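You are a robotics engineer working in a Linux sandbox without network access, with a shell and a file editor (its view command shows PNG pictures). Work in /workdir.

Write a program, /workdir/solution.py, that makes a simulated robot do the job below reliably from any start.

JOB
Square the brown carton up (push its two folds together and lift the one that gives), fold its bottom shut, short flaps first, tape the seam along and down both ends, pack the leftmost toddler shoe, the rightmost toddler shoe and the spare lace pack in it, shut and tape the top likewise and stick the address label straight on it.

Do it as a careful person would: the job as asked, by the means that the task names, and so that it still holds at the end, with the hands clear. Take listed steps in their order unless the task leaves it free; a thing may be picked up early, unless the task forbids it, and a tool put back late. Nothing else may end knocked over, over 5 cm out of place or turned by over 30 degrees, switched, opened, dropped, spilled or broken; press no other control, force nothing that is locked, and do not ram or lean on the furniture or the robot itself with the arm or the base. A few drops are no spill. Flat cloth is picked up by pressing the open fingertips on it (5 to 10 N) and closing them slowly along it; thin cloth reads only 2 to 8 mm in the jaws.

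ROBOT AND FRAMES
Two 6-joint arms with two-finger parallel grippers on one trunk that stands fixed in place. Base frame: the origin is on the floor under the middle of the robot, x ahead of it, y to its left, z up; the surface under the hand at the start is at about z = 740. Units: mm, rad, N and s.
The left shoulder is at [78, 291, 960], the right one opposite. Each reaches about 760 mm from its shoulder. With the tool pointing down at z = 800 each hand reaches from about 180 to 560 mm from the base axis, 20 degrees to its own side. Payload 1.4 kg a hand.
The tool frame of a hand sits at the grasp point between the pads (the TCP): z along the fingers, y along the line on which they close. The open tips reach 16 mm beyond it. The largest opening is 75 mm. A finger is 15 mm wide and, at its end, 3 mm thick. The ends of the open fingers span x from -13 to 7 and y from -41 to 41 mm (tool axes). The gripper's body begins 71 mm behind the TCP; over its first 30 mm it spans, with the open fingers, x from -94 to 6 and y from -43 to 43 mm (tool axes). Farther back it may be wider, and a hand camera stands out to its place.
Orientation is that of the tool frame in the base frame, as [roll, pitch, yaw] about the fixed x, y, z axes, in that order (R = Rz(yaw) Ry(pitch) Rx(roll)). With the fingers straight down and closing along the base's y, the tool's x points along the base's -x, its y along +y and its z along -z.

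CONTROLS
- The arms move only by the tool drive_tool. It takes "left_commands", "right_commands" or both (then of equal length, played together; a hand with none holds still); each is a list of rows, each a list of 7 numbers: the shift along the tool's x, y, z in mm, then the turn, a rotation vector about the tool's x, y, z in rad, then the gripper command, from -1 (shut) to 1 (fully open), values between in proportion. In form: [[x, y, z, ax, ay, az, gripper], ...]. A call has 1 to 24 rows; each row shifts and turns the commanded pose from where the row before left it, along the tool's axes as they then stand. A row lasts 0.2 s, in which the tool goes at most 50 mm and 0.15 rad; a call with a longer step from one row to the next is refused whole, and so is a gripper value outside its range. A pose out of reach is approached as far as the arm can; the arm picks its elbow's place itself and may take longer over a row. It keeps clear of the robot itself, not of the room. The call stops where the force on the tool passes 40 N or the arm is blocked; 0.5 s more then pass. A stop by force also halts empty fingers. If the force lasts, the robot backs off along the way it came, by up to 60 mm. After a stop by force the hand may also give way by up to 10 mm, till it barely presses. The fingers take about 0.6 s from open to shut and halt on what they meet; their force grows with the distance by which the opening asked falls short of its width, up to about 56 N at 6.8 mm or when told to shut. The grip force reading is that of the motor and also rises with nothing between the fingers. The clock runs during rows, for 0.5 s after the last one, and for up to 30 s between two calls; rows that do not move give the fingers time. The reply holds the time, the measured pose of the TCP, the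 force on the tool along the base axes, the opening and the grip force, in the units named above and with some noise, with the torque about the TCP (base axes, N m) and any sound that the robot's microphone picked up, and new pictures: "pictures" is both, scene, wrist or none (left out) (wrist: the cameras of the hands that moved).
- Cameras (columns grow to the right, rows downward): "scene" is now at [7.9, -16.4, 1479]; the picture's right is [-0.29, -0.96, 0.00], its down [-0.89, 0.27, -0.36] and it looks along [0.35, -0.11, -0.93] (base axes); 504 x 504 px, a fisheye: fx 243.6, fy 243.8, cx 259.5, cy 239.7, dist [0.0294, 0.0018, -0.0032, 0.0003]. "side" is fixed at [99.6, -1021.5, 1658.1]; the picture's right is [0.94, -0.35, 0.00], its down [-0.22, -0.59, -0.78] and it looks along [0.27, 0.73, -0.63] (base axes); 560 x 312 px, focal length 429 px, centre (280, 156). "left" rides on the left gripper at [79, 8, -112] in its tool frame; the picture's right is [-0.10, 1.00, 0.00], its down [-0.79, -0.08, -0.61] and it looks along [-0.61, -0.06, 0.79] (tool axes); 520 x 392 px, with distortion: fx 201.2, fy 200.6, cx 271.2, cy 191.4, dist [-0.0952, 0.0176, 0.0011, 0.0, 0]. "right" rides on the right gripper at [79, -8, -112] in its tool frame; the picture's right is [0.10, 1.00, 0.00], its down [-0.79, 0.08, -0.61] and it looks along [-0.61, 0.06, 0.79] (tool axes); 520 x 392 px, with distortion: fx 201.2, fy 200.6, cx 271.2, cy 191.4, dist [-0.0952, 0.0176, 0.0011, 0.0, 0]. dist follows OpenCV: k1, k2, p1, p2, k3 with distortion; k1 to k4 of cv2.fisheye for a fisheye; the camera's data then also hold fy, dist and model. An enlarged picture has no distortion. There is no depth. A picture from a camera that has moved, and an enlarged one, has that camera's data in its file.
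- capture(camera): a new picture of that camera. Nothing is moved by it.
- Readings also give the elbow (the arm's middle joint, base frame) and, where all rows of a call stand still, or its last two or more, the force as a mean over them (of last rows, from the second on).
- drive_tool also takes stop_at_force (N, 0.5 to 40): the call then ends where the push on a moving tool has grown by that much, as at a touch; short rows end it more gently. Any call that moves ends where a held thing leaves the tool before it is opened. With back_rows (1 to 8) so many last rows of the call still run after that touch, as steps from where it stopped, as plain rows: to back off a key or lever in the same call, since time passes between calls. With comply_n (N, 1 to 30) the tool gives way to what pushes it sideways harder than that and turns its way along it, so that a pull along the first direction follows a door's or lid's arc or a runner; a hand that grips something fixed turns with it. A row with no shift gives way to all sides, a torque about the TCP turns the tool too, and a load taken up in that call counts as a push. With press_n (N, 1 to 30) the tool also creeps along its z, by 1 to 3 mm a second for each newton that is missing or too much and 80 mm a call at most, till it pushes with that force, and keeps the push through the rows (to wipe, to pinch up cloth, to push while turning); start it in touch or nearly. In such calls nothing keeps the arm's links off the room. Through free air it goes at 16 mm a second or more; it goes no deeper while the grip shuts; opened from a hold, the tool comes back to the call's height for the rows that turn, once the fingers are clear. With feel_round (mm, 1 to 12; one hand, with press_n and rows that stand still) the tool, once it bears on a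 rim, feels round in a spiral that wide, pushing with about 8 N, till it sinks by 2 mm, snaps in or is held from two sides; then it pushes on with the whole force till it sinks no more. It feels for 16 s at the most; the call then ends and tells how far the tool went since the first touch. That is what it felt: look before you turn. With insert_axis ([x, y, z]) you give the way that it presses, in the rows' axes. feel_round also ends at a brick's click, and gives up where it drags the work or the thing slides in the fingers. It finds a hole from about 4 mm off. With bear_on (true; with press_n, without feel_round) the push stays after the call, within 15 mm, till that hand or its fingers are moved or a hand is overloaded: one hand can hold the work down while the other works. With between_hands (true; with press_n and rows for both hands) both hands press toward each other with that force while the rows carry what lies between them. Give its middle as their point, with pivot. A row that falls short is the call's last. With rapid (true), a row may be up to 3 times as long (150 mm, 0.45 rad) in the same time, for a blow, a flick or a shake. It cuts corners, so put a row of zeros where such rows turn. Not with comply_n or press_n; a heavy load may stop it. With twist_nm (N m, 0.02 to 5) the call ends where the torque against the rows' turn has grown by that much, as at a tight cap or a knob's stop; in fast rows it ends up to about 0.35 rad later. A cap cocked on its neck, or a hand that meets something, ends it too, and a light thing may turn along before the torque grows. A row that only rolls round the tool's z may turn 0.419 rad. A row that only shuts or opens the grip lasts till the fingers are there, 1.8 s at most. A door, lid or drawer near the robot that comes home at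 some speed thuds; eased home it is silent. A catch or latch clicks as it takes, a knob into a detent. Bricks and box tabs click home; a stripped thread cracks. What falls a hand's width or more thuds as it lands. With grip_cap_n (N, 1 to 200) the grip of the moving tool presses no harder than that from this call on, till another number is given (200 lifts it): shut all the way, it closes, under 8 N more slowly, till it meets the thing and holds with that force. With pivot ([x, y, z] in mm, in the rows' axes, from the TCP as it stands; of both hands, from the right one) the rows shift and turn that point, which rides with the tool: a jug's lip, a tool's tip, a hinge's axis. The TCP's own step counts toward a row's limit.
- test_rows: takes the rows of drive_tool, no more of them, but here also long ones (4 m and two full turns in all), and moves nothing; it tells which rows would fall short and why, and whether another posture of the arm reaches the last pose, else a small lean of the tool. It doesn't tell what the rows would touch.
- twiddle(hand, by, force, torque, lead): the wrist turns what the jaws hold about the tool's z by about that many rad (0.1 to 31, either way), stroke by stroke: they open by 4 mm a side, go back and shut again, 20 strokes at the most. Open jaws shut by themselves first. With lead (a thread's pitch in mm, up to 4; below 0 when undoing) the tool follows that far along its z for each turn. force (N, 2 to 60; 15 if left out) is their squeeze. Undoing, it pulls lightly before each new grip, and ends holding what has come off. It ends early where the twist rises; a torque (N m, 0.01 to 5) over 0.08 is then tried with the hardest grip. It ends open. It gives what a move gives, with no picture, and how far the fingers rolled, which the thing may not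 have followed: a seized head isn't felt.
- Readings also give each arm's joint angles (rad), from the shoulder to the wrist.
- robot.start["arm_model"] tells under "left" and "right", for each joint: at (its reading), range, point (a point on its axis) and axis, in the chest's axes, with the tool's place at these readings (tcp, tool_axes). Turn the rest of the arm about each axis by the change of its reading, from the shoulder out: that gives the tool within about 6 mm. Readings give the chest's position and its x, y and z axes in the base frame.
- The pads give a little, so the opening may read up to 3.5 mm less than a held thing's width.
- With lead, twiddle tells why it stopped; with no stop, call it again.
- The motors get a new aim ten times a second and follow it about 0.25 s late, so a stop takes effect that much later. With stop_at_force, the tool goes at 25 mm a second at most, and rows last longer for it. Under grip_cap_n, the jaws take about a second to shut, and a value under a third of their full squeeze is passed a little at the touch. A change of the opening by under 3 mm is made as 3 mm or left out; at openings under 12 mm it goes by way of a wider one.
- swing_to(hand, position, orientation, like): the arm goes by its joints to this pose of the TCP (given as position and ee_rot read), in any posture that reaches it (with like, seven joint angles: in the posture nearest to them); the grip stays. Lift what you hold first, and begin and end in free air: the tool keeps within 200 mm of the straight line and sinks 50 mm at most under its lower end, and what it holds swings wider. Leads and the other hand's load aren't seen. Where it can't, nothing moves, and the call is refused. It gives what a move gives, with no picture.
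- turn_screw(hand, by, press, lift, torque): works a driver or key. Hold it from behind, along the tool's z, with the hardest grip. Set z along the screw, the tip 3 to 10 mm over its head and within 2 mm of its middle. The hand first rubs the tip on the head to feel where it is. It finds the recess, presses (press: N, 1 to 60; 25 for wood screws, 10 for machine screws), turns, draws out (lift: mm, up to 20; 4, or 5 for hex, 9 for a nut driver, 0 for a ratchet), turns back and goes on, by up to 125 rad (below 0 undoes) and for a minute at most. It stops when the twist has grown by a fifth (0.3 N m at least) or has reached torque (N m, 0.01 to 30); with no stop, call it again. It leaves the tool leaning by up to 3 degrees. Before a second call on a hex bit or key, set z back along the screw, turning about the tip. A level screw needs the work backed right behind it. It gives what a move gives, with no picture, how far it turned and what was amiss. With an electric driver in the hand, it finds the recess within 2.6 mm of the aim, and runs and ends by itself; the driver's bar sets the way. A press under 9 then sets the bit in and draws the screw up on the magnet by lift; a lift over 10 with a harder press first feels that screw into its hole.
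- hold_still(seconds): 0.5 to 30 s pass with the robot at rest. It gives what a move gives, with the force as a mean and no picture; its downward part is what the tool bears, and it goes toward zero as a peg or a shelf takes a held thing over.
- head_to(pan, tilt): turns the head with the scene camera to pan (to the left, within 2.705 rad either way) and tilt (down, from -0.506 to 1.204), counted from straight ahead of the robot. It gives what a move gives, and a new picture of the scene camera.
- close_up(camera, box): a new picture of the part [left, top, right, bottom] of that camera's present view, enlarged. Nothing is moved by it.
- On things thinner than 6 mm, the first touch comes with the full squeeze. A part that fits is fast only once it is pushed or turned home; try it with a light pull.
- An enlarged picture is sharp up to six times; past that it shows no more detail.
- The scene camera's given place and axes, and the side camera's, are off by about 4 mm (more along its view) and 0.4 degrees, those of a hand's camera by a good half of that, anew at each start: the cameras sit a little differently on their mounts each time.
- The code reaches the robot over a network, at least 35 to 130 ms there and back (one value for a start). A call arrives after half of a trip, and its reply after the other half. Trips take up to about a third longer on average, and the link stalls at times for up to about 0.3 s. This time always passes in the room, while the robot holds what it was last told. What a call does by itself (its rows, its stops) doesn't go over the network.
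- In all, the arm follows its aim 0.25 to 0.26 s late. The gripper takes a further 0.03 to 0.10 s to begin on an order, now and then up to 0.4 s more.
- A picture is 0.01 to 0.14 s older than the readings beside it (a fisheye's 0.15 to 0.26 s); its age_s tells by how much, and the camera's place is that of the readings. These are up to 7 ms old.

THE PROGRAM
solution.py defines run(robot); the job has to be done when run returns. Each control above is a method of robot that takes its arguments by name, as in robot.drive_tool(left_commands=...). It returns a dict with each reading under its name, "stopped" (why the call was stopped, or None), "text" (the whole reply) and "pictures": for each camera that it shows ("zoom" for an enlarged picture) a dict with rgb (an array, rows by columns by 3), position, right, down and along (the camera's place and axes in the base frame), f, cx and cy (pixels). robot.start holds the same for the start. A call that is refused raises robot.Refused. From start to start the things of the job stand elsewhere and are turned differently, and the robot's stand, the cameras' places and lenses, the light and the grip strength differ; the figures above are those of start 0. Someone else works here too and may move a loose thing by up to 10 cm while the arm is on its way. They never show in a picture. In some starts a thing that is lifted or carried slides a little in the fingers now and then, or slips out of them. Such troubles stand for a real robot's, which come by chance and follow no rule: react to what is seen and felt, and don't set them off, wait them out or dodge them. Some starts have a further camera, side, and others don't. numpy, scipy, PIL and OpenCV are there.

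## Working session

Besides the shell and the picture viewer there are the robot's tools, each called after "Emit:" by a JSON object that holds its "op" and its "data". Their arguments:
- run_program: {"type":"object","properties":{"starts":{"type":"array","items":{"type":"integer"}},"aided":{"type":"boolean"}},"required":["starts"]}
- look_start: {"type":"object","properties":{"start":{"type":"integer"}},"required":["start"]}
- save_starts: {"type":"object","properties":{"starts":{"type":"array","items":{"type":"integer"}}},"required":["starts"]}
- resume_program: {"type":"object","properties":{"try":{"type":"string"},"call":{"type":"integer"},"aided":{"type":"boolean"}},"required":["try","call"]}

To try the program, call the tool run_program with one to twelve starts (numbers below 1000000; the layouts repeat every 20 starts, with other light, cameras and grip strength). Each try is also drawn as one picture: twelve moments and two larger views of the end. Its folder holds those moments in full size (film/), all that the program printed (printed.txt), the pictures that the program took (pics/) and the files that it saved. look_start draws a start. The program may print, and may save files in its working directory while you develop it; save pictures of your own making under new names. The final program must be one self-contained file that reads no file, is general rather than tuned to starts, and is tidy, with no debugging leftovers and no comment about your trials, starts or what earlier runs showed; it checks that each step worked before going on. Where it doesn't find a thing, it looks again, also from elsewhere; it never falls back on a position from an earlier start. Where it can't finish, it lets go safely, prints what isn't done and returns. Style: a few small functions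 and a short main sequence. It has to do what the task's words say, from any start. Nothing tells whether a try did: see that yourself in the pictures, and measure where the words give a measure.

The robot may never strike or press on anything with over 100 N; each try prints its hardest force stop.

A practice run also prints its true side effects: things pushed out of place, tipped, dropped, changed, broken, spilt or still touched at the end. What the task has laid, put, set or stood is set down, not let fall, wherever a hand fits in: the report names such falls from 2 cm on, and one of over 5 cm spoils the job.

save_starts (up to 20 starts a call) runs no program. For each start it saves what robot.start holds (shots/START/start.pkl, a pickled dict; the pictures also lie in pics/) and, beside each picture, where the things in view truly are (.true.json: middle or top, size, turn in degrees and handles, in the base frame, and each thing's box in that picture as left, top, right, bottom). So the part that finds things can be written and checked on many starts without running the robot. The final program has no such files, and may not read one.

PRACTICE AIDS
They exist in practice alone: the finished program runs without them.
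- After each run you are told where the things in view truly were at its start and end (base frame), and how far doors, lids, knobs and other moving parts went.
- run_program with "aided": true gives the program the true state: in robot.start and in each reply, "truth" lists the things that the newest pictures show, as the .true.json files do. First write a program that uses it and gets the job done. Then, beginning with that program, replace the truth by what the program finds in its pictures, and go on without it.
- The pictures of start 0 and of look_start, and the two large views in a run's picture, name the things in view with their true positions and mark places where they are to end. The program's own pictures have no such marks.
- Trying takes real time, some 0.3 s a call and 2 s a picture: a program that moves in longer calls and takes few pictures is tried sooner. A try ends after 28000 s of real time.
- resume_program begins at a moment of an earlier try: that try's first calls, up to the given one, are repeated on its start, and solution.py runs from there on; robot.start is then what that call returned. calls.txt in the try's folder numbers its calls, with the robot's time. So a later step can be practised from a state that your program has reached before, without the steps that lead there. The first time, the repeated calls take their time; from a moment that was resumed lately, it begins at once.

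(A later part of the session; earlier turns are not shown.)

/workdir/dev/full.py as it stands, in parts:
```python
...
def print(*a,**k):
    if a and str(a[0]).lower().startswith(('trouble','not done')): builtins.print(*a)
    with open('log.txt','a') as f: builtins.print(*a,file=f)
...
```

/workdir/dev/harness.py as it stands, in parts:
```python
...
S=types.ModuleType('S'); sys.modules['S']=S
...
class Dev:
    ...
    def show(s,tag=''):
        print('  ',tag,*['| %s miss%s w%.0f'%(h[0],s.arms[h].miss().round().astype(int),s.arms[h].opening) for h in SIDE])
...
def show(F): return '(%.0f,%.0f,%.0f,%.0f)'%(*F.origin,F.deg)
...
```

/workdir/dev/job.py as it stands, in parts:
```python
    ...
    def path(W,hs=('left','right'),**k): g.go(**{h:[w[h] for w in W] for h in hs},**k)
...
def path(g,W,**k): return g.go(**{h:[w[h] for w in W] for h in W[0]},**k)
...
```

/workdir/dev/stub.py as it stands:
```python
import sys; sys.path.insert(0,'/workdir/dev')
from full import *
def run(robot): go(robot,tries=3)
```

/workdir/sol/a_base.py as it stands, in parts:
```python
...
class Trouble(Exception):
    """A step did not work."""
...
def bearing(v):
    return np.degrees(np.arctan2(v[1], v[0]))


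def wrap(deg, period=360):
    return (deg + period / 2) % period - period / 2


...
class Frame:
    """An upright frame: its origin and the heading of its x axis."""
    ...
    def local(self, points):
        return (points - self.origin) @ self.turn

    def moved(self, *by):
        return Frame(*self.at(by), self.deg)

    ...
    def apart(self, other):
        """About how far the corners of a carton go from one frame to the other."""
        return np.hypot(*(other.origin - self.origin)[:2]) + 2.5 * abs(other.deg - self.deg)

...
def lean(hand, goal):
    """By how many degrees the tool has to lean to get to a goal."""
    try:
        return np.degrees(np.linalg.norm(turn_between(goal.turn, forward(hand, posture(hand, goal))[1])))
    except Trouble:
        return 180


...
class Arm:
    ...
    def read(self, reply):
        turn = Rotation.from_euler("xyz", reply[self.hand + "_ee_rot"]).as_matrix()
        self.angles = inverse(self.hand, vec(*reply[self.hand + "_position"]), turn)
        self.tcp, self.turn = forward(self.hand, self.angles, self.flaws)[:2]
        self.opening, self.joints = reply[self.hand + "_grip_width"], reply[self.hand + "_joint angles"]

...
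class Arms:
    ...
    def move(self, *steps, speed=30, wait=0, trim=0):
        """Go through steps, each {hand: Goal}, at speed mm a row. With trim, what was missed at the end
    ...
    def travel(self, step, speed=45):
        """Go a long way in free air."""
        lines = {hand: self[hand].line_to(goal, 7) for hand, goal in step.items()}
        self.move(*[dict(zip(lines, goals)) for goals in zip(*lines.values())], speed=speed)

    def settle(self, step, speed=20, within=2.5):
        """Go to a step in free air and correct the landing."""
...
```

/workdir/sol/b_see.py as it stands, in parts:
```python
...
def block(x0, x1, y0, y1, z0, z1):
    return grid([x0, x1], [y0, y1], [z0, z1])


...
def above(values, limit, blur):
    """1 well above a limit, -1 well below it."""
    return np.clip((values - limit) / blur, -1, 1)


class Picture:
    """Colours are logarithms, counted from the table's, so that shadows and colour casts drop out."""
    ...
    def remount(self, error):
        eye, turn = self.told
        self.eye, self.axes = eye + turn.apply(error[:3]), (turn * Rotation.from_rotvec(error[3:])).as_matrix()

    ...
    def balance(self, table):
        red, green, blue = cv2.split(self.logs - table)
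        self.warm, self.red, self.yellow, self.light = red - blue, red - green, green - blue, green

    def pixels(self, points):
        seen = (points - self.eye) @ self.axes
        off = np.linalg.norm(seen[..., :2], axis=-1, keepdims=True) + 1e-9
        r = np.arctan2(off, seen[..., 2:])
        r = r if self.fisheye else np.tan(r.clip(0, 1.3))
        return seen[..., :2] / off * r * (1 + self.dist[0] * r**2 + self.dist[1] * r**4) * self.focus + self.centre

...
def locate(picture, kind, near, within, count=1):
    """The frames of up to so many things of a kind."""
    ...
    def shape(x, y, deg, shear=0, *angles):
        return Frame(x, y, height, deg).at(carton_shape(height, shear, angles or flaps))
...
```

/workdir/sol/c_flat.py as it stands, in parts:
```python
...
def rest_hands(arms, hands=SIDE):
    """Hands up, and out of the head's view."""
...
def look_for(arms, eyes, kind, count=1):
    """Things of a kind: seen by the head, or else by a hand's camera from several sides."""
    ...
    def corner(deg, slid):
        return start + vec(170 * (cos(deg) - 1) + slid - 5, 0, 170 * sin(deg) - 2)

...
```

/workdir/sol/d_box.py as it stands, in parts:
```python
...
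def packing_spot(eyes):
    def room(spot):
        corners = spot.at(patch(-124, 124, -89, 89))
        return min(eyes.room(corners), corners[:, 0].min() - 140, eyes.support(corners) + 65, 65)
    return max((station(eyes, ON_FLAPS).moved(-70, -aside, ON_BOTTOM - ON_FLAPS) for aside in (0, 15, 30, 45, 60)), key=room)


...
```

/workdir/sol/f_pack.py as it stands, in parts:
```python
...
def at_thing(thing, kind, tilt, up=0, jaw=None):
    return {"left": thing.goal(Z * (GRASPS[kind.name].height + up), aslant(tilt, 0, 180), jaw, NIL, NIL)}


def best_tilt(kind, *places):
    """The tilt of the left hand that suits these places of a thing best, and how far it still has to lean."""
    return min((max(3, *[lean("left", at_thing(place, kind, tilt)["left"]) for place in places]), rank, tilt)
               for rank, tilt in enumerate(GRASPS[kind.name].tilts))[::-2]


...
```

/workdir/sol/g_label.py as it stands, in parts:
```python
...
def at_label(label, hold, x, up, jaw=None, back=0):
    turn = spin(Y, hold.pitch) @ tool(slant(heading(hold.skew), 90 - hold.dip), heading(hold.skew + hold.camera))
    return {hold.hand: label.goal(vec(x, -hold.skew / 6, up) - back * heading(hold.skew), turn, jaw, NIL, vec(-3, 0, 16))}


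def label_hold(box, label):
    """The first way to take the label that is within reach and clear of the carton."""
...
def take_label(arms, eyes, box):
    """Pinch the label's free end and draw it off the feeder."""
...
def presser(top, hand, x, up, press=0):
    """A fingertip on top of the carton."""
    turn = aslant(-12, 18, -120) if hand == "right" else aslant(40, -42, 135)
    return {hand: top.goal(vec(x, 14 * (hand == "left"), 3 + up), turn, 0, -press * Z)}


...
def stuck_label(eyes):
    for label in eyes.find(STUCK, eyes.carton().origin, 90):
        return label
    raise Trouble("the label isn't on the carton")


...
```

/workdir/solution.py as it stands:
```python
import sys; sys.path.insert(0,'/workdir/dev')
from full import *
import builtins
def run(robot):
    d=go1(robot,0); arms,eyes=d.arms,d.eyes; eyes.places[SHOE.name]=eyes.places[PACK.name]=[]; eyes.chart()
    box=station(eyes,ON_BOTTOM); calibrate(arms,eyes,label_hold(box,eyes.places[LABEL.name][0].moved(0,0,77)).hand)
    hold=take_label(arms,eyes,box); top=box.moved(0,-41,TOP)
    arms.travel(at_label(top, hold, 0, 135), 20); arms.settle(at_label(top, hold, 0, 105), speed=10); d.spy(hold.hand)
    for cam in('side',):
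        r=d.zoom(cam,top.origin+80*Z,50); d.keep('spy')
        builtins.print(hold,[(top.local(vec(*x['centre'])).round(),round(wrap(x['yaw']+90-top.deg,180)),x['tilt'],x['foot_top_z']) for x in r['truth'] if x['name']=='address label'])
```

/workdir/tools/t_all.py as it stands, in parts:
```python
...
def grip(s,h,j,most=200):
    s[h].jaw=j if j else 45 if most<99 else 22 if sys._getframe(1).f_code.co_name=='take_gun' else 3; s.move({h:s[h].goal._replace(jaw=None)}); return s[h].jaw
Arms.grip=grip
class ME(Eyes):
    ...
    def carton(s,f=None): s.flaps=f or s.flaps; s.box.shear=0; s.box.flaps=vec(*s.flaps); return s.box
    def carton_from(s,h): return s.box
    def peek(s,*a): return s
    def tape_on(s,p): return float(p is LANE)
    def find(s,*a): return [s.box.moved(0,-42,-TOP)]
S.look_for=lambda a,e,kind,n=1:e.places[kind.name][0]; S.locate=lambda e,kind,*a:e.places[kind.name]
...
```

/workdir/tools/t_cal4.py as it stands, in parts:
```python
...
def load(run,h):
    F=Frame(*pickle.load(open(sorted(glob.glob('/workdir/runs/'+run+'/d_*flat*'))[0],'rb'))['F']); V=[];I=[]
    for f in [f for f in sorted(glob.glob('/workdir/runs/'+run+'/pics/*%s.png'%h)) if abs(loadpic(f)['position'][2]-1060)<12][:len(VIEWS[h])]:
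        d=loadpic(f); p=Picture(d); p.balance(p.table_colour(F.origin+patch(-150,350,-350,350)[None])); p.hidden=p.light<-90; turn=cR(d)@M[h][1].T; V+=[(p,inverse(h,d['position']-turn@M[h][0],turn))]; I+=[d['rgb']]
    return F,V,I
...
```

View /workdir/v/a.png

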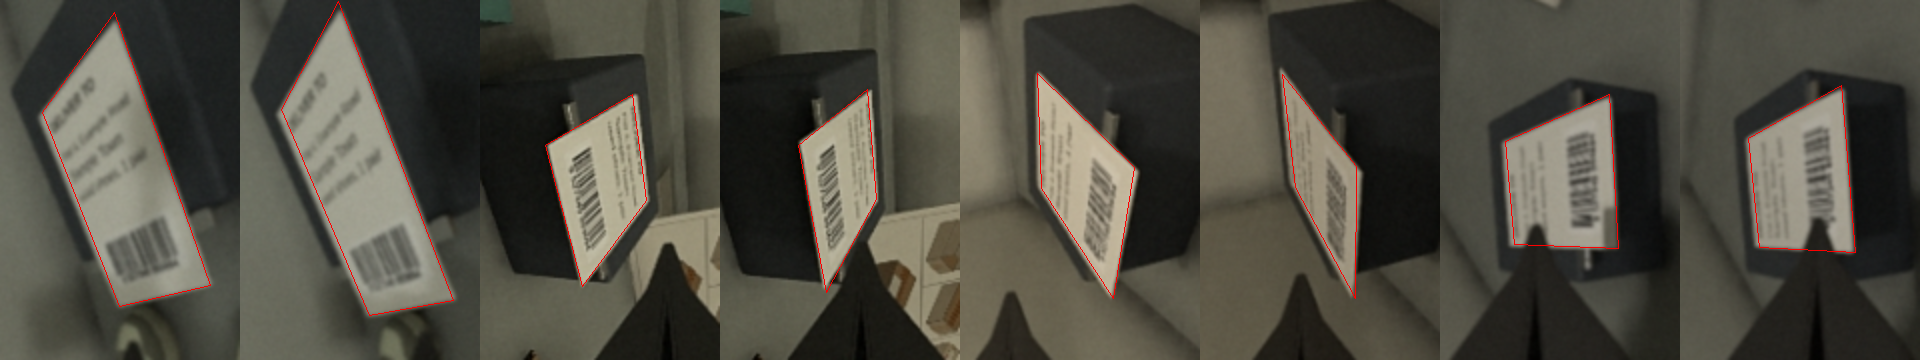

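```bash
cd /workdir; tools/e <<'E'
sub(B,'''def like_paper(p):''','''def like_bright(p):
    blank = cv2.morphologyEx(p.light, cv2.MORPH_CLOSE, np.ones((7, 7)))
    return above(blank - cv2.GaussianBlur(blank, (0, 0), 8), 0, 20)


def like_paper(p):''')
sub(B,'''    def survey(self):''','''    def label_from(self, hand, label):
        """The frame of the label on its feeder as a hand that is close to it sees it."""
        picture, place = self.peek(hand, label.origin), vec(*label.origin, label.deg)
        picture.hidden[:] = False
        for _ in range(3):
            place, match = picture.fit(like_bright, lambda *at: [Frame(*at).at(SHEET)], place, vec(8, 8, 8, 2), trust=10)
        print("   label from", label.local(place[:3]).round(), round(place[3] - label.deg, 1), round(match, 2))
        if match < 0.55 or label.apart(Frame(*place)) > 45:
            raise Trouble("the label isn't where it was")
        return Frame(*place)

    def survey(self):''')
sub(B,'''LABEL = Kind("label", like_label, [block(-57, 57, -38, 38, 75, 75)], 180)
STUCK = Kind("stuck label", like_paper, [block(-57, 57, -38, 38, 2 * TOP, 2 * TOP)], 180)''','''SHEET = block(-57, 57, -38, 38, 0, 0)
LABEL = Kind("label", like_label, [SHEET + 75 * Z], 180)
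STUCK = Kind("stuck label", like_paper, [SHEET + 2 * TOP * Z], 180)''')
fn(B,'like_paper','''def like_paper(p):
    return np.minimum(-above(p.warm, 32, 8), above(cv2.morphologyEx(p.light, cv2.MORPH_CLOSE, np.ones((9, 9))), -10, 15))
''')
E
cat > /tmp/lf.py <<'E'
import sys; sys.path.insert(0,'/workdir/dev')
from full import *
from PIL import Image
O=[]; S.seen=lambda n,p,F,s,m:print('%.2f %.2f'%(s,m),end=' ')
for run,ck,ns in(('096_start23','20stick_label',(603,609,614,624)),('097_start108','19tape',(612,620,626))):
  with open(f'runs/{run}/ck_{ck}.pkl','rb') as h: pickle.load(h); e=pickle.load(h)[3]
  for n in ns:
    d=pickle.load(open(f'runs/{run}/d_{n}_spy.pkl','rb')); p=Picture(d['pic']); p.remount(e['errors']['scene']); p.balance(e['table']); t=[t for t in d['truth'] if t['name']=='address label']
    L=locate(p,STUCK,d['c'],90); print(n,[show(l) for l in L],t and (t[0]['centre'],t[0]['yaw']+90))
    im=np.dstack([(like_paper(p)*100+128).astype('uint8')]*3).copy()
    for l in L: cv2.polylines(im,[p.pixels(l.at(STUCK.shape[0]))[[0,2,6,4]].astype('int32')],1,(255,0,0))
    O.append(im[130:400,130:400])
Image.fromarray(np.hstack(O)).save('v/a.png')
E
python3 /tmp/lf.py
```

```text
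lint done
0.95 0.63 603 ['(431,-221,740,-49)'] ([418.0, -205.0, 861.0], -47.0)
1.37 0.85 609 ['(413,-203,740,-48)'] ([415.0, -202.0, 846.0], -47.0)
1.50 0.90 614 ['(413,-202,740,-47)'] ([414.0, -202.0, 845.0], -47.0)
1.49 0.90 624 ['(324,-63,740,-63)'] ([324.0, -61.0, 845.0], -63.0)
1.00 0.60 612 ['(347,-260,740,-39)'] ([373.0, -269.0, 862.0], -42.0)
1.04 0.61 620 ['(340,-217,740,-36)'] ([350.0, -241.0, 862.0], -46.0)
-0.00 0.63 626 [] ([170.0, -507.0, 1003.0], 177.0)
```

View /workdir/v/a.png

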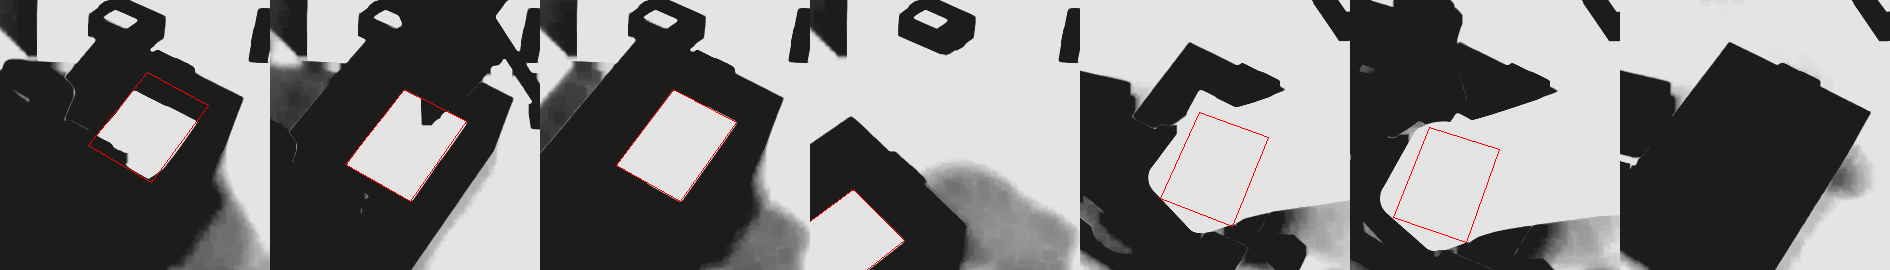

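```bash
cd /workdir; tools/e <<'E'
fn(G,'take_label','''def take_label(arms, eyes, box):
    """Pinch the label's free end and draw it off the feeder. Tell how to hold it for laying it."""
    label = (eyes.find(LABEL, eyes.places[LABEL.name][0].origin, 140) or [look_for(arms, eyes, LABEL)])[0].moved(0, 0, 75)
    hold = label_hold(box, label)
    print("  ", hold)
    x, low = PINCH - 9 * abs(sin(hold.skew)), -8 * sin(hold.dip + hold.pitch)
    arms.travel(at_label(label, hold, x, 130, 0, 45))
    arms.settle(at_label(label, hold, x, 65, back=48))
    label = eyes.label_from(hold.hand, label)
    arms.settle(at_label(label, hold, x, 0, 52, 40))
    for shy in (0, 6, 12):
        arms.settle(at_label(label, hold, x - shy, low), speed=8)
        spy(hold.hand)
        if arms.grip(hold.hand, 0) < 1.2:
            arms.move(*[at_label(label, hold, x - shy - out, up) for out, up in ((10, 6), (30, 25), (65, 65), (85, 140))], speed=8)
            return hold._replace(skew=hold.skew + hold.dip / 8, dip=0, pitch=38 + abs(hold.skew) / 6)
        print("   opening", arms[hold.hand].opening)
        arms.grip(hold.hand, 40)
    raise Trouble("the fingers catch the feeder's lip")
''')
fn(G,'stick_label','''def lay_label(arms, top, hold):
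    """Let the hanging end touch down, lay the rest after it, and hold it down while the finger comes off."""
    other = "right" if hold.hand == "left" else "left"
    arms.travel(at_label(top, hold, -9, 140, 0), 20)
    arms.settle(at_label(top, hold, -9, 112), speed=10)
    spy(hold.hand)
    spy("label")
    arms.move(*[at_label(top, hold, x, up) for x, up in ((-10, 76), (-20, 54), (-30, 32), (-36, 15))], speed=6)
    spy("label")
    arms.travel(presser(top, other, 45, 110))
    arms.settle(presser(top, other, 36, 30))
    arms.move(presser(top, other, 36, 0), presser(top, other, 36, 0, 8), speed=6)
    arms.move(at_label(top, hold, -38, 20, 14), speed=4, wait=2)
    arms.move(at_label(top, hold, -45, 20, back=10), at_label(top, hold, -52, 28, back=42), speed=5)
    spy("label")
    arms.move(at_label(top.moved(0, 30 * SIDE[hold.hand], 0), hold, -52, 60, back=50))
    arms.move(presser(top, other, 36, 0), presser(top, other, 36, 25), speed=8)
    rest_hands(arms)
    spy("label")


def stick_label(arms, eyes):
    hold = take_label(arms, eyes, eyes.carton(SHUT))
    for _ in range(2):
        lay_label(arms, eyes.box.moved(0, -41, TOP), hold)
        with suppress(Trouble):
            return stuck_label(eyes)
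    raise Trouble("the label doesn't stay on the carton")
''')
E
python3 tools/t_all.py 20 1 8 9 12 6| tr -s ' '; python3 tools/t_all.py 9,12,13,14 0 6 7 9 12 13 18
```

```text
lint done
0/14 l-feeder 7@2 | 
6/14 lean-l 27@1 | 

9/12 fetch lean-l 10@0 | 9/13 lean-l 13@0 | 9/14 lean-l 12@0 | 
12/12 fetch lean-l 23@0 | 12/13 lean-l 8@0 | 12/14 lean-l 13@0 | 
13/9 lean-r 11@21 | 13/14 plate -2@2 lean-l 15@3 | 
18/9 lean-r 21@21 | Traceback (most recent call last):
  File "/workdir/tools/t_all.py", line 62, in <module>
    elif i: fn(arms,e,*a)
            ~~^^^^^^^^^^^
  File "/workdir/sol/g_label.py", line 79, in stick_label
    hold = take_label(arms, eyes, eyes.carton(SHUT))
  File "/workdir/sol/g_label.py", line 38, in take_label
    label = eyes.label_from(hold.hand, label)
  File "/workdir/sol/b_see.py", line 346, in label_from
    picture.hidden[:] = False
    ^^^^^^^^^^^^^^
AttributeError: 'ME' object has no attribute 'hidden'
```

```bash
cd /workdir; sed -i 's/    def carton_from(s,h): return s.box/    def carton_from(s,h): return s.box\n    def label_from(s,h,l): return l/; s/def find(s,\*a): return \[s.box.moved(0,-42,-TOP)\]/def find(s,kind,*a): return s.places.get(kind.name) or [s.box.moved(0,-42,-TOP)]/' tools/t_all.py; python3 tools/t_all.py 20 1 8 9 12 6| tr -s ' '; cat > /tmp/pk.py <<'E'
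import sys; sys.argv=['','all']; exec(open('/workdir/tools/t_all.py').read())
for k in range(20):
    e=ME(k); box=packing_spot(e); o=[]
    for kind,t,(x,y,up) in zip((SHOE,SHOE,PACK),e.places['shoe']+e.places['lace pack'],((45,36,0),(45,-36,0),(72,0,42))):
        tl,l=best_tilt(kind,t,box.moved(x,y,FLOOR+up),box.moved(x,0,FLOOR+150)); rel=wrap(t.deg-bearing(t.origin-SHOULDER['left']))
        if l>4: o.append('%s r%d rel%d tilt%d lean%d/%d wall%d'%(kind.name,np.hypot(*(t.origin-SHOULDER['left'])[:2]),rel,tl,l,lean('left',at_thing(t,kind,tl)['left']),-e.corner.local(t.origin)[1]))
    if o: print(k,o)
E
python3 /tmp/pk.py
```

```text
1 20 stick the label on TROUBLE the fingers catch the feeder's lip

8 20 stick the label on TROUBLE the fingers catch the feeder's lip

9 20 stick the label on TROUBLE the fingers catch the feeder's lip

12 20 stick the label on TROUBLE the fingers catch the feeder's lip

6 20 stick the label on TROUBLE the fingers catch the feeder's lip

6 ['lace pack r436 rel-78 tilt25 lean19/19 wall87']
9 ['shoe r709 rel-32 tilt44 lean18/18 wall107', 'shoe r648 rel-46 tilt44 lean5/5 wall230']
12 ['shoe r734 rel-44 tilt44 lean32/32 wall83']
13 ['lace pack r168 rel75 tilt25 lean15/15 wall183']
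16 ['shoe r496 rel-27 tilt28 lean7/7 wall44']
```

```bash
cd /workdir; tools/e <<'E'
fn(P,'best_tilt','''def best_tilt(kind, source, *later):
    """The tilt of the left hand that suits a thing's place best, and its later ones too, and how far the hand is off it."""
    def fault(tilt):
        first, *others = (lean("left", at_thing(place, kind, tilt)["left"]) for place in (source, *later))
        return max(3, first, max(others, default=0) / 3)
    tilt = min(GRASPS[kind.name].tilts, key=fault)
    return tilt, fault(tilt)
''')
sub(P,'(40, 44, 25, 10)','(40, 44, 25, 14, 4)')
E
sed -i "s/=='take_gun' else 3;/=='take_gun' else .3 if sys._getframe(1).f_code.co_name=='take_label' else 3;/" tools/t_all.py; python3 /tmp/pk.py;  python3 tools/t_all.py 20 1 8 9 12 6| tr -s ' '; python3 tools/t_all.py 14 6 13; cp dev/stub.py solution.py
```

```text
lint done
6 ['lace pack r436 rel-78 tilt4 lean11/6 wall87']
9 ['shoe r709 rel-32 tilt44 lean18/18 wall107', 'shoe r648 rel-46 tilt44 lean5/5 wall230']
12 ['shoe r734 rel-44 tilt44 lean32/32 wall83']
13 ['lace pack r168 rel75 tilt4 lean8/6 wall183']
16 ['shoe r496 rel-27 tilt28 lean7/7 wall44']
1/20 (430,-180,794,-48)('left', 15, -90, 0, 15) lean-l 14@5 | 
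8/20 (390,-235,794,-55)('left', 0, 90, 0, 15) | 
9/20 (430,-180,794,-48)('right', 60, -90, 36, 10) lean-r 14@13 | 
12/20 (430,-180,794,-48)('right', 60, -90, 36, 10) lean-r 14@13 | 
6/20 (410,-210,794,-51)('left', -30, -90, 0, 34) | 
6/14 lean-l 40@11 | 
13/14 lean-l 30@11 | 
```

Emit:
{"op": "run_program", "data": {"starts": [109,113,146,140], "aided": true}}

```text
start 109: the program ran to its end; ended at 654 s after 357 calls; force stops 0; side effects: none; picture: runs/100_start109/film.png
truly, at the start (base frame, mm): toddler shoe middle [691.0, -25.0, 771.0], turned -150.0 degrees; brown carton inside top [324.0, -48.0, 828.0], turned -142.0 degrees; toddler shoe middle [583.0, -84.0, 771.0], turned -173.0 degrees; spare lace pack middle [580.0, 84.0, 754.0], turned -132.0 degrees; address label middle [711.0, -232.0, 815.0], turned -180.0 degrees; brown carton back wall middle [219.0, -188.0, 752.0], turned to 178.0 degrees (shut 90.0, open 0.0); brown carton left bottom flap middle [323.0, 10.0, 749.0], turned to 0.0 degrees (shut 90.0, open 0.0); brown carton front bottom flap middle [293.0, -9.0, 742.0], turned to 0.0 degrees (shut 90.0, open 0.0); brown carton back top flap middle [277.0, -262.0, 752.0], turned to 0.0 degrees (shut 90.0, open 0.0); brown carton left wall middle [379.0, -61.0, 749.0], turned to 2.0 degrees (shut 90.0, open 0.0); brown carton front top flap middle [410.0, -156.0, 742.0], turned to 0.0 degrees (shut 90.0, open 0.0); brown carton left top flap middle [435.0, -131.0, 749.0], turned to 0.0 degrees (shut 90.0, open 0.0); brown carton back bottom flap middle [160.0, -115.0, 752.0], turned to 0.0 degrees (shut 90.0, open 0.0); red tape gun middle [248.0, -510.0, 769.0], turned 21.0 degrees
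truly, at the end (base frame, mm): brown carton middle [292.0, -218.0, 792.0], turned 127.0 degrees; toddler shoe middle [691.0, -25.0, 771.0], turned -150.0 degrees; brown carton inside top [362.0, -166.0, 748.0], turned 127.0 degrees; toddler shoe middle [583.0, -84.0, 771.0], turned -173.0 degrees; spare lace pack middle [580.0, 84.0, 754.0], turned -132.0 degrees; address label middle [711.0, -232.0, 815.0], turned -180.0 degrees; red tape gun middle [248.0, -510.0, 769.0], turned 21.0 degrees; brown carton front top flap middle [292.0, -218.0, 886.0], turned to 0.3 degrees (shut 90.0, open 0.0); brown carton left top flap middle [432.0, -261.0, 882.0], turned to 0.1 degrees (shut 90.0, open 0.0); brown carton right top flap middle [288.0, -67.0, 882.0], turned to 1.1 degrees (shut 90.0, open 0.0); shoe wipe middle [-85.0, -610.0, 747.0], its own corners [[-87.0, -600.0, 749.0], [-91.0, -610.0, 744.0], [-84.0, -622.0, 746.0], [-79.0, -615.0, 741.0]], 49% lying open; brown carton left wall middle [432.0, -261.0, 792.0], turned to 87.8 degrees (shut 90.0, open 0.0); brown carton right wall middle [287.0, -66.0, 792.0], turned to 87.8 degrees (shut 90.0, open 0.0)
truly, parts that move: brown carton back wall turns from 90 (shut) to 0 (open) degrees: 178 at the start, 45 to 178 on the way, 92.2 at the end; brown carton left bottom flap turns from 90 (shut) to 0 (open) degrees: 0 at the start, 0 to 161.2 on the way, 90.8 at the end; brown carton front bottom flap turns from 90 (shut) to 0 (open) degrees: 0 at the start, -1.5 to 90.4 on the way, 90.2 at the end; brown carton back top flap turns from 90 (shut) to 0 (open) degrees: 0 at the start, 0 to 2.2 on the way, 1.2 at the end; brown carton left wall turns from 90 (shut) to 0 (open) degrees: 2 at the start, 2 to 135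 on the way, 87.8 at the end; brown carton front top flap turns from 90 (shut) to 0 (open) degrees: 0 at the start, -0.2 to 1.4 on the way, 0.3 at the end; brown carton left top flap turns from 90 (shut) to 0 (open) degrees: 0 at the start, -2.5 to 1.6 on the way, 0.1 at the end; brown carton back bottom flap turns from 90 (shut) to 0 (open) degrees: 0 at the start, -29.7 to 90.4 on the way, 90.3 at the end
Trouble: the left hand can't reach [ 821. -171.  854.]
Trouble: the left hand can't reach [ 821. -171. 1004.]
Trouble: the left hand can't reach [ 821. -171. 1004.]
TROUBLE the left hand can't reach [ 821. -171. 1004.]

start 113: the program ran to its end; ended at 1168 s after 653 calls; force stops 1, the hardest at 40 N; side effects: none; picture: runs/100_start113/film.png
truly, at the start (base frame, mm): brown carton middle [396.0, 23.0, 742.0], turned -75.0 degrees; toddler shoe middle [363.0, 347.0, 771.0], turned -113.0 degrees; brown carton inside top [353.0, 11.0, 828.0], turned -75.0 degrees; toddler shoe middle [344.0, 223.0, 771.0], turned -93.0 degrees; spare lace pack middle [221.0, 252.0, 754.0], turned 59.0 degrees; address label middle [562.0, 134.0, 815.0], turned -97.0 degrees; brown carton left bottom flap middle [300.0, 33.0, 749.0], turned to 0.0 degrees (shut 90.0, open 0.0); brown carton front bottom flap middle [305.0, -2.0, 742.0], turned to 0.0 degrees (shut 90.0, open 0.0); brown carton left wall middle [387.0, 57.0, 749.0], turned to 2.0 degrees (shut 90.0, open 0.0); brown carton back bottom flap middle [349.0, -166.0, 752.0], turned to 0.0 degrees (shut 90.0, open 0.0); brown carton back wall middle [440.0, -142.0, 752.0], turned to 178.0 degrees (shut 90.0, open 0.0); brown carton left top flap middle [474.0, 80.0, 749.0], turned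 to 0.0 degrees (shut 90.0, open 0.0); brown carton front top flap middle [487.0, 47.0, 742.0], turned to 0.0 degrees (shut 90.0, open 0.0); brown carton back top flap middle [530.0, -118.0, 752.0], turned to 0.0 degrees (shut 90.0, open 0.0); label feeder middle [588.0, 131.0, 777.0], turned -97.0 degrees
truly, at the end (base frame, mm): brown carton middle [371.0, -153.0, 792.0], turned 137.0 degrees; brown carton inside top [431.0, -89.0, 748.0], turned 137.0 degrees; toddler shoe middle [434.0, -142.0, 779.0], turned -136.0 degrees; address label middle [405.0, -124.0, 845.0], turned -132.0 degrees; brown carton right wall middle [341.0, -5.0, 792.0], turned to 89.1 degrees (shut 90.0, open 0.0); shoe wipe middle [378.0, -657.0, 747.0], its own corners [[369.0, -652.0, 749.0], [375.0, -662.0, 744.0], [388.0, -664.0, 746.0], [385.0, -656.0, 741.0]], 49% lying open; brown carton right top flap middle [373.0, -34.0, 837.0], turned to 92.5 degrees (shut 90.0, open 0.0)
truly, parts that move: brown carton left bottom flap turns from 90 (shut) to 0 (open) degrees: 0 at the start, 0 to 161.5 on the way, 89.7 at the end; brown carton front bottom flap turns from 90 (shut) to 0 (open) degrees: 0 at the start, -1.4 to 90.4 on the way, 90 at the end; brown carton left wall turns from 90 (shut) to 0 (open) degrees: 2 at the start, 2 to 135 on the way, 89.1 at the end; brown carton back bottom flap turns from 90 (shut) to 0 (open) degrees: 0 at the start, -28.9 to 90.3 on the way, 90 at the end; brown carton back wall turns from 90 (shut) to 0 (open) degrees: 178 at the start, 45 to 178 on the way, 90.9 at the end; brown carton left top flap turns from 90 (shut) to 0 (open) degrees: 0 at the start, -13 to 92.9 on the way, 89.9 at the end; brown carton front top flap turns from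 90 (shut) to 0 (open) degrees: 0 at the start, -0.8 to 90.3 on the way, 90.1 at the end; brown carton back top flap turns from 90 (shut) to 0 (open) degrees: 0 at the start, -0.5 to 90.3 on the way, 90.2 at the end
Trouble: the left hand missed the lace pack
Trouble: stopped in row 8 (left hand): the force on the tool passed its limit at 40 N (the readings are from after the stop); the commanded pose is now the measured one

start 146: the program ran to its end; ended at 1319 s after 770 calls; force stops 0; side effects: none; picture: runs/100_start146/film.png
truly, at the start (base frame, mm): toddler shoe middle [585.0, 53.0, 771.0], turned -135.0 degrees; brown carton inside top [288.0, -121.0, 828.0], turned -107.0 degrees; toddler shoe middle [472.0, 11.0, 771.0], turned -118.0 degrees; spare lace pack middle [477.0, 171.0, 754.0], turned 84.0 degrees; address label middle [614.0, -145.0, 815.0], turned -96.0 degrees; brown carton left wall middle [341.0, -100.0, 749.0], turned to 2.0 degrees (shut 90.0, open 0.0); brown carton front top flap middle [421.0, -161.0, 742.0], turned to 0.0 degrees (shut 90.0, open 0.0); brown carton back wall middle [282.0, -297.0, 752.0], turned to 178.0 degrees (shut 90.0, open 0.0); brown carton left top flap middle [427.0, -126.0, 749.0], turned to 0.0 degrees (shut 90.0, open 0.0); brown carton back top flap middle [372.0, -324.0, 752.0], turned to 0.0 degrees (shut 90.0, open 0.0); brown carton front bottom flap middle [241.0, -107.0, 742.0], turned to 0.0 degrees (shut 90.0, open 0.0); brown carton left bottom flap middle [255.0, -74.0, 749.0], turned to 0.0 degrees (shut 90.0, open 0.0); brown carton back bottom flap middle [192.0, -270.0, 752.0], turned to 0.0 degrees (shut 90.0, open 0.0); label feeder middle [640.0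, -147.0, 777.0], turned -96.0 degrees; carton leaflet middle [556.0, -511.0, 873.0], turned -145.0 degrees
truly, at the end (base frame, mm): brown carton middle [334.0, -269.0, 792.0], turned 128.0 degrees; toddler shoe middle [457.0, -234.0, 778.0], turned -144.0 degrees; brown carton inside top [402.0, -216.0, 748.0], turned 128.0 degrees; toddler shoe middle [398.0, -278.0, 778.0], turned -162.0 degrees; spare lace pack middle [456.0, -280.0, 799.0], turned 174.0 degrees; address label middle [617.0, -145.0, 815.0], turned -93.0 degrees; red tape gun middle [150.0, -621.0, 769.0], turned 48.0 degrees; brown carton front top flap middle [368.0, -242.0, 843.0], turned to 90.2 degrees (shut 90.0, open 0.0); shoe wipe middle [24.0, -749.0, 747.0], its own corners [[20.0, -740.0, 749.0], [19.0, -752.0, 744.0], [29.0, -761.0, 746.0], [31.0, -752.0, 741.0]], 49% lying open; brown carton left top flap middle [454.0, -279.0, 839.0], turned to 89.9 degrees (shut 90.0, open 0.0); brown carton left wall middle [479.0, -314.0, 792.0], turned to 92.0 degrees (shut 90.0, open 0.0); brown carton right top flap middle [355.0, -157.0, 839.0], turned to 89.9 degrees (shut 90.0, open 0.0); carton leaflet middle [556.0, -511.0, 873.0], turned -145.0 degrees
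truly, parts that move: brown carton left wall turns from 90 (shut) to 0 (open) degrees: 2 at the start, 2 to 135 on the way, 92 at the end; brown carton front top flap turns from 90 (shut) to 0 (open) degrees: 0 at the start, -3.2 to 90.3 on the way, 90.2 at the end; brown carton back wall turns from 90 (shut) to 0 (open) degrees: 178 at the start, 45 to 178 on the way, 88 at the end; brown carton left top flap turns from 90 (shut) to 0 (open) degrees: 0 at the start, -2.1 to 101.8 on the way, 89.9 at the end; brown carton back top flap turns from 90 (shut) to 0 (open) degrees: 0 at the start, -1.9 to 90.3 on the way, 90.1 at the end; brown carton front bottom flap turns from 90 (shut) to 0 (open) degrees: 0 at the start, 0 to 90.3 on the way, 90 at the end; brown carton left bottom flap turns from 90 (shut) to 0 (open) degrees: 0 at the start, 0 to 161.3 on the way, 89.7 at the end; brown carton back bottom flap turns from 90 (shut) to 0 (open) degrees: 0 at the start, -28.9 to 90.3 on the way, 90 at the end
Trouble: the right hand missed the flap
Trouble: the label doesn't stay on the carton
Trouble: the label doesn't stay on the carton
Trouble: the label doesn't stay on the carton
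TROUBLE the label doesn't stay on the carton

start 140: the program ran to its end; ended at 1122 s after 612 calls; force stops 0; side effects: none; picture: runs/100_start140/film.png
truly, at the start (base frame, mm): toddler shoe middle [511.0, 138.0, 771.0], turned -123.0 degrees; brown carton inside top [297.0, -66.0, 828.0], turned -126.0 degrees; toddler shoe middle [458.0, 65.0, 771.0], turned -129.0 degrees; spare lace pack middle [656.0, 110.0, 754.0], turned -42.0 degrees; address label middle [611.0, 4.0, 815.0], turned -126.0 degrees; brown carton left bottom flap middle [281.0, -11.0, 749.0], turned to 0.0 degrees (shut 90.0, open 0.0); brown carton left wall middle [354.0, -64.0, 749.0], turned to 2.0 degrees (shut 90.0, open 0.0); brown carton back wall middle [234.0, -230.0, 752.0], turned to 178.0 degrees (shut 90.0, open 0.0); brown carton front top flap middle [410.0, -147.0, 742.0], turned to 0.0 degrees (shut 90.0, open 0.0); brown carton left top flap middle [427.0, -116.0, 749.0], turned to 0.0 degrees (shut 90.0, open 0.0); brown carton front bottom flap middle [257.0, -37.0, 742.0], turned to 0.0 degrees (shut 90.0, open 0.0); brown carton back top flap middle [311.0, -285.0, 752.0], turned to 0.0 degrees (shut 90.0, open 0.0); brown carton back bottom flap middle [158.0, -175.0, 752.0], turned to 0.0 degrees (shut 90.0, open 0.0); label feeder middle [633.0, -11.0, 777.0], turned -126.0 degrees
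truly, at the end (base frame, mm): brown carton middle [353.0, -215.0, 792.0], turned 133.0 degrees; toddler shoe middle [472.0, -163.0, 778.0], turned -145.0 degrees; brown carton inside top [417.0, -155.0, 748.0], turned 133.0 degrees; toddler shoe middle [427.0, -202.0, 778.0], turned -147.0 degrees; spare lace pack middle [473.0, -205.0, 794.0], turned -53.0 degrees; address label middle [397.0, -189.0, 845.0], turned -135.0 degrees; red tape gun middle [216.0, -562.0, 769.0], turned 52.0 degrees; shoe wipe middle [38.0, -703.0, 747.0], its own corners [[32.0, -694.0, 749.0], [32.0, -705.0, 744.0], [44.0, -713.0, 746.0], [45.0, -705.0, 741.0]], 49% lying open; brown carton front top flap middle [385.0, -185.0, 843.0], turned to 89.6 degrees (shut 90.0, open 0.0)
truly, parts that move: brown carton left bottom flap turns from 90 (shut) to 0 (open) degrees: 0 at the start, 0 to 160.3 on the way, 89.7 at the end; brown carton left wall turns from 90 (shut) to 0 (open) degrees: 2 at the start, 2 to 135 on the way, 89.2 at the end; brown carton back wall turns from 90 (shut) to 0 (open) degrees: 178 at the start, 45 to 178 on the way, 90.8 at the end; brown carton front top flap turns from 90 (shut) to 0 (open) degrees: 0 at the start, 0 to 89.8 on the way, 89.6 at the end; brown carton left top flap turns from 90 (shut) to 0 (open) degrees: 0 at the start, -3.3 to 96 on the way, 89.9 at the end; brown carton front bottom flap turns from 90 (shut) to 0 (open) degrees: 0 at the start, 0 to 90.4 on the way, 90 at the end; brown carton back top flap turns from 90 (shut) to 0 (open) degrees: 0 at the start, -1.4 to 90.3 on the way, 90.2 at the end; brown carton back bottom flap turns from 90 (shut) to 0 (open) degrees: 0 at the start, -29.4 to 90.3 on the way, 90 at the end
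```

```bash
cd /workdir; echo 109; grep -v '#' runs/100_start109/log.txt | sed -n '/11turn/,$p' | cut -c1-130; echo 146; grep -v '#' runs/100_start146/log.txt | grep -B5 -A3 'missed the flap' | cut -c1-130;  grep -v '#' runs/100_start146/log.txt | sed -n '/19tape/,$p' | cut -c1-130 | head -30; echo 113; grep -v '#' runs/100_start113/log.txt | sed -n '/11turn/,/14pack/p;/19tape/,$p' | cut -c1-130; echo 140;  grep -v '#' runs/100_start140/log.txt | sed -n '/11turn/,/14pack/p;/19tape/,$p' | cut -c1-130
```

```text
109
== 11turn_on_bottom: call 313 t594
   l shoe err [ 97. -24.   5.]  q1.20/0.63
   l shoe err [15. -3.  7.] 
   l shoe err [106.  24.   5.]  q1.09/0.51
   l shoe err [ 29.   4. -22.]  q0.43/0.48
   l shoe err [255. 101. -20.]  q1.03/0.56
   l shoe err [257. 115. -22.]  q0.94/0.56
Trouble: the left hand can't reach [ 821. -171.  854.]
    > (360,-164,792,-53) th88 bb90 lb91
   box (359,-164,792,-53) th88  ERR [7. 5.] -0
Trouble: the left hand can't reach [ 821. -171. 1004.]
    > (359,-164,792,-53) th88 
   box (359,-164,792,-53) th88  ERR [6. 5.] -0
Trouble: the left hand can't reach [ 821. -171. 1004.]
    > (359,-164,792,-53) th88 
TROUBLE the left hand can't reach [ 821. -171. 1004.]
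    > (359,-164,792,-53) th88 
146
    > c [ 434. -231.  864.] phi 91 b 0
   box (433,-232,864,-146) th88 fb90 lb93 ERR [-3.  3.] -88
   tape 0.0
== 10turn_on_end: call 302 t543
   box (433,-232,864,-146) th88 fb90 lb93 ERR [-2.  3.] -87
Trouble: the right hand missed the flap
    > (475,-183,864,-3) th92 bb90 fb90 lb92 rb90
   box (476,-206,840,0) th92 fb90 lb92 ERR [-26.  -1.] 88
    > c [ 474. -182.  866.] phi 93 b -2
== 19tape: call 579 t1028
   Hold(hand='left', skew=-30, camera=-90, dip=0, pitch=34)
   label from [-9.  1. 12.] -0.2 0.74
    label [(73, 213, 23, 49, 0, [815.0, 815.0])]
    label [(73, 213, 23, 49, 0, [815.0, 815.0])]
    label [(73, 213, 23, 49, 0, [815.0, 815.0])]
    label [(74, 213, 23, 49, 0, [815.0, 815.0])]
   z stuck label (463,-58,740,-144)  q-0.11/0.72
    label [(73, 213, 23, 49, 0, [815.0, 815.0])]
    label [(73, 213, 23, 49, 0, [815.0, 815.0])]
    label [(73, 213, 23, 49, 0, [815.0, 815.0])]
    label [(74, 213, 23, 49, 0, [815.0, 815.0])]
   z stuck label (462,-53,740,-154)  q-0.11/0.70
Trouble: the label doesn't stay on the carton
    > (404,-218,792,-52) th92 fb90 ft90 lt90 rt90
   Hold(hand='left', skew=-30, camera=-90, dip=0, pitch=34)
   label from [-9.  0. 13.] 0.2 0.74
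    label [(73, 213, 23, 49, 0, [815.0, 815.0])]
    label [(73, 213, 23, 49, 0, [815.0, 815.0])]
    label [(73, 213, 23, 49, 0, [815.0, 815.0])]
    label [(74, 213, 23, 49, 0, [815.0, 815.0])]
   z stuck label (462,-56,740,-147)  q-0.11/0.71
    label [(73, 213, 23, 49, 0, [815.0, 815.0])]
    label [(73, 213, 23, 49, 0, [815.0, 815.0])]
    label [(73, 213, 23, 49, 0, [815.0, 815.0])]
    label [(74, 213, 23, 49, 0, [815.0, 815.0])]
   z stuck label (463,-58,740,-145)  q-0.11/0.72
Trouble: the label doesn't stay on the carton
    > (404,-218,792,-52) th92 fb90 ft90 lt90 rt90
   Hold(hand='left', skew=-30, camera=-90, dip=0, pitch=34)
113
== 11turn_on_bottom: call 326 t599
   l shoe err [12.  2. -6.]  q0.88/0.57
   l shoe err [-35. -20.  63.]  q0.62/0.56
    in box [(33, 29, -13, 4), (-211, 120, -21, 0), (-317, 51, -38, 0)]
== 12pack: call 342 t634
   box (402,-13,792,-47) th88 rb90
   l shoe err [ 6. -1.  2.] 
    in box [(33, 29, -13, 4), (45, -33, -13, 0), (-317, 55, -38, 0)]
== 13pack: call 360 t669
   box (399,-16,792,-47) th88 rb90
   ! 363 left hand out of reach, approached as far as the arm can: row 9 (row 9: the arm would meet the robot's body; short by 3.0
   l lace pack err [ 4. -1.  0.] 
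   ! 365 left hand out of reach, approached as far as the arm can: row 2 (row 2: the arm would meet the robot's body; short by 8.0
Trouble: the left hand missed the lace pack
    > (399,-16,792,-47) th88 bb90 fb90 lb90 rb90
   ! 371 left hand out of reach, approached as far as the arm can: row 10 (row 10: joint 4 at its end (1 is at the shoulder); shor
   l lace pack err [ 5. -1.  0.] 
   ! 381 stops so far: 1, the hardest at 40 N stopped in row 8 (left hand): the force on the tool passed its limit at 40 N (the re
Trouble: stopped in row 8 (left hand): the force on the tool passed its limit at 40 N (the readings are from after the stop); the 
    > (399,-16,792,-47) th88 bb90 fb90 lb90 rb90
   ! 383 stops so far: 1, the hardest at 40 N
   ! 384 stops so far: 1, the hardest at 40 N
   ! 385 stops so far: 1, the hardest at 40 N
   ! 386 stops so far: 1, the hardest at 40 N
   ! 387 stops so far: 1, the hardest at 40 N
   ! 389 stops so far: 1, the hardest at 40 N
   ! 390 stops so far: 1, the hardest at 40 N
   ! 391 stops so far: 1, the hardest at 40 N
   ! 392 stops so far: 1, the hardest at 40 N
   ! 394 stops so far: 1, the hardest at 40 N
   ! 395 stops so far: 1, the hardest at 40 N
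   l lace pack err [ 6. -1. -1.] 
   ! 397 stops so far: 1, the hardest at 40 N
   ! 398 stops so far: 1, the hardest at 40 N
   ! 399 stops so far: 1, the hardest at 40 N
   ! 400 stops so far: 1, the hardest at 40 N
   ! 401 stops so far: 1, the hardest at 40 N
   ! 402 stops so far: 1, the hardest at 40 N
   ! 403 stops so far: 1, the hardest at 40 N
   ! 404 stops so far: 1, the hardest at 40 N
   ! 405 stops so far: 1, the hardest at 40 N
   ! 406 stops so far: 1, the hardest at 40 N
   ! 407 stops so far: 1, the hardest at 40 N
   ! 408 stops so far: 1, the hardest at 40 N
    in box [(35, 29, -13, 0), (42, -37, -13, 0), (73, 4, -3, 42)]
== 14pack: call 409 t757
== 19tape: call 601 t1075
   Hold(hand='left', skew=-30, camera=-90, dip=0, pitch=15)
   ! 604 stops so far: 1, the hardest at 40 N
   ! 605 stops so far: 1, the hardest at 40 N
   ! 606 stops so far: 1, the hardest at 40 N
   label from [-3. -0.  7.] -0.7 0.75
   ! 608 stops so far: 1, the hardest at 40 N
   ! 609 stops so far: 1, the hardest at 40 N
   ! 610 stops so far: 1, the hardest at 40 N
   ! 612 stops so far: 1, the hardest at 40 N
   ! 613 stops so far: 1, the hardest at 40 N
   ! 614 stops so far: 1, the hardest at 40 N
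   ! 615 stops so far: 1, the hardest at 40 N
   ! 616 stops so far: 1, the hardest at 40 N
    label [(16, -39, 128, 2, 53, [876.0, 964.0])]
   ! 619 stops so far: 1, the hardest at 40 N
    label [(11, -43, 66, 2, 1, [845.0, 870.0])]
   ! 621 stops so far: 1, the hardest at 40 N
   ! 622 stops so far: 1, the hardest at 40 N
   ! 623 stops so far: 1, the hardest at 40 N
   ! 624 stops so far: 1, the hardest at 40 N
   ! 625 stops so far: 1, the hardest at 40 N
   ! 626 stops so far: 1, the hardest at 40 N
   ! 627 stops so far: 1, the hardest at 40 N
    label [(6, -43, 53, 1, 0, [845.0, 845.0])]
   ! 629 stops so far: 1, the hardest at 40 N
   ! 630 stops so far: 1, the hardest at 40 N
   ! 631 stops so far: 1, the hardest at 40 N
   ! 632 stops so far: 1, the hardest at 40 N
    label [(6, -43, 53, 0, 0, [845.0, 845.0])]
   box (430,-88,792,-42) th90 rt92 q1.00/0.66
== 20stick_label: call 635 t1126
   ! 638 stops so far: 1, the hardest at 40 N
   ! 639 stops so far: 1, the hardest at 40 N
   ! 640 stops so far: 1, the hardest at 40 N
   ! 641 stops so far: 1, the hardest at 40 N
   ! 642 stops so far: 1, the hardest at 40 N
   ! 643 stops so far: 1, the hardest at 40 N
   ! 644 stops so far: 1, the hardest at 40 N
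   ! 645 stops so far: 1, the hardest at 40 N
   ! 646 stops so far: 1, the hardest at 40 N
   ! 647 stops so far: 1, the hardest at 40 N
   ! 648 stops so far: 1, the hardest at 40 N
   ! 649 stops so far: 1, the hardest at 40 N
    label [(6, -43, 53, 0, 0, [845.0, 845.0])]
== 21press_label: call 652 t1167
    > (430,-88,792,-42) th90 rt92
140
== 11turn_on_bottom: call 312 t582
   l shoe err [ 4. -4.  3.] 
   l shoe err [-25. -36.  59.]  q0.87/0.59
    in box [(46, 31, -13, 0), (-76, 177, -21, 0), (20, 355, -38, 0)]
== 12pack: call 329 t618
   box (375,-108,792,-49) th88 
   l shoe err [ 3. -3.  5.] 
    in box [(46, 30, -13, 0), (49, -27, -13, 0), (21, 356, -38, 0)]
== 13pack: call 347 t656
   box (377,-111,792,-48) th88 
   l lace pack err [21. -2. -1.] 
    in box [(46, 30, -13, 0), (50, -27, -13, 0), (80, 7, 10, 24)]
== 14pack: call 365 t693
== 19tape: call 563 t1027
   Hold(hand='left', skew=0, camera=90, dip=0, pitch=15)
   label from [-4.  1. 11.] -0.5 0.7
    label [(25, -36, 131, 3, 50, [881.0, 965.0])]
    label [(15, -38, 67, 3, 4, [845.0, 873.0])]
    label [(12, -37, 55, 2, 5, [845.0, 849.0])]
    label [(11, -36, 53, 2, 0, [845.0, 846.0])]
   box (416,-156,792,-47) th90 ft90 q1.00/0.79
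== 20stick_label: call 594 t1080
   box (416,-156,792,-47) th90 ft90 q1.00/0.68
    label [(11, -36, 53, 2, 0, [845.0, 846.0])]
   box (416,-156,792,-47) th90 ft90 q1.00/0.80
== 21press_label: call 611 t1120
    > (416,-156,792,-47) th90 ft90
```

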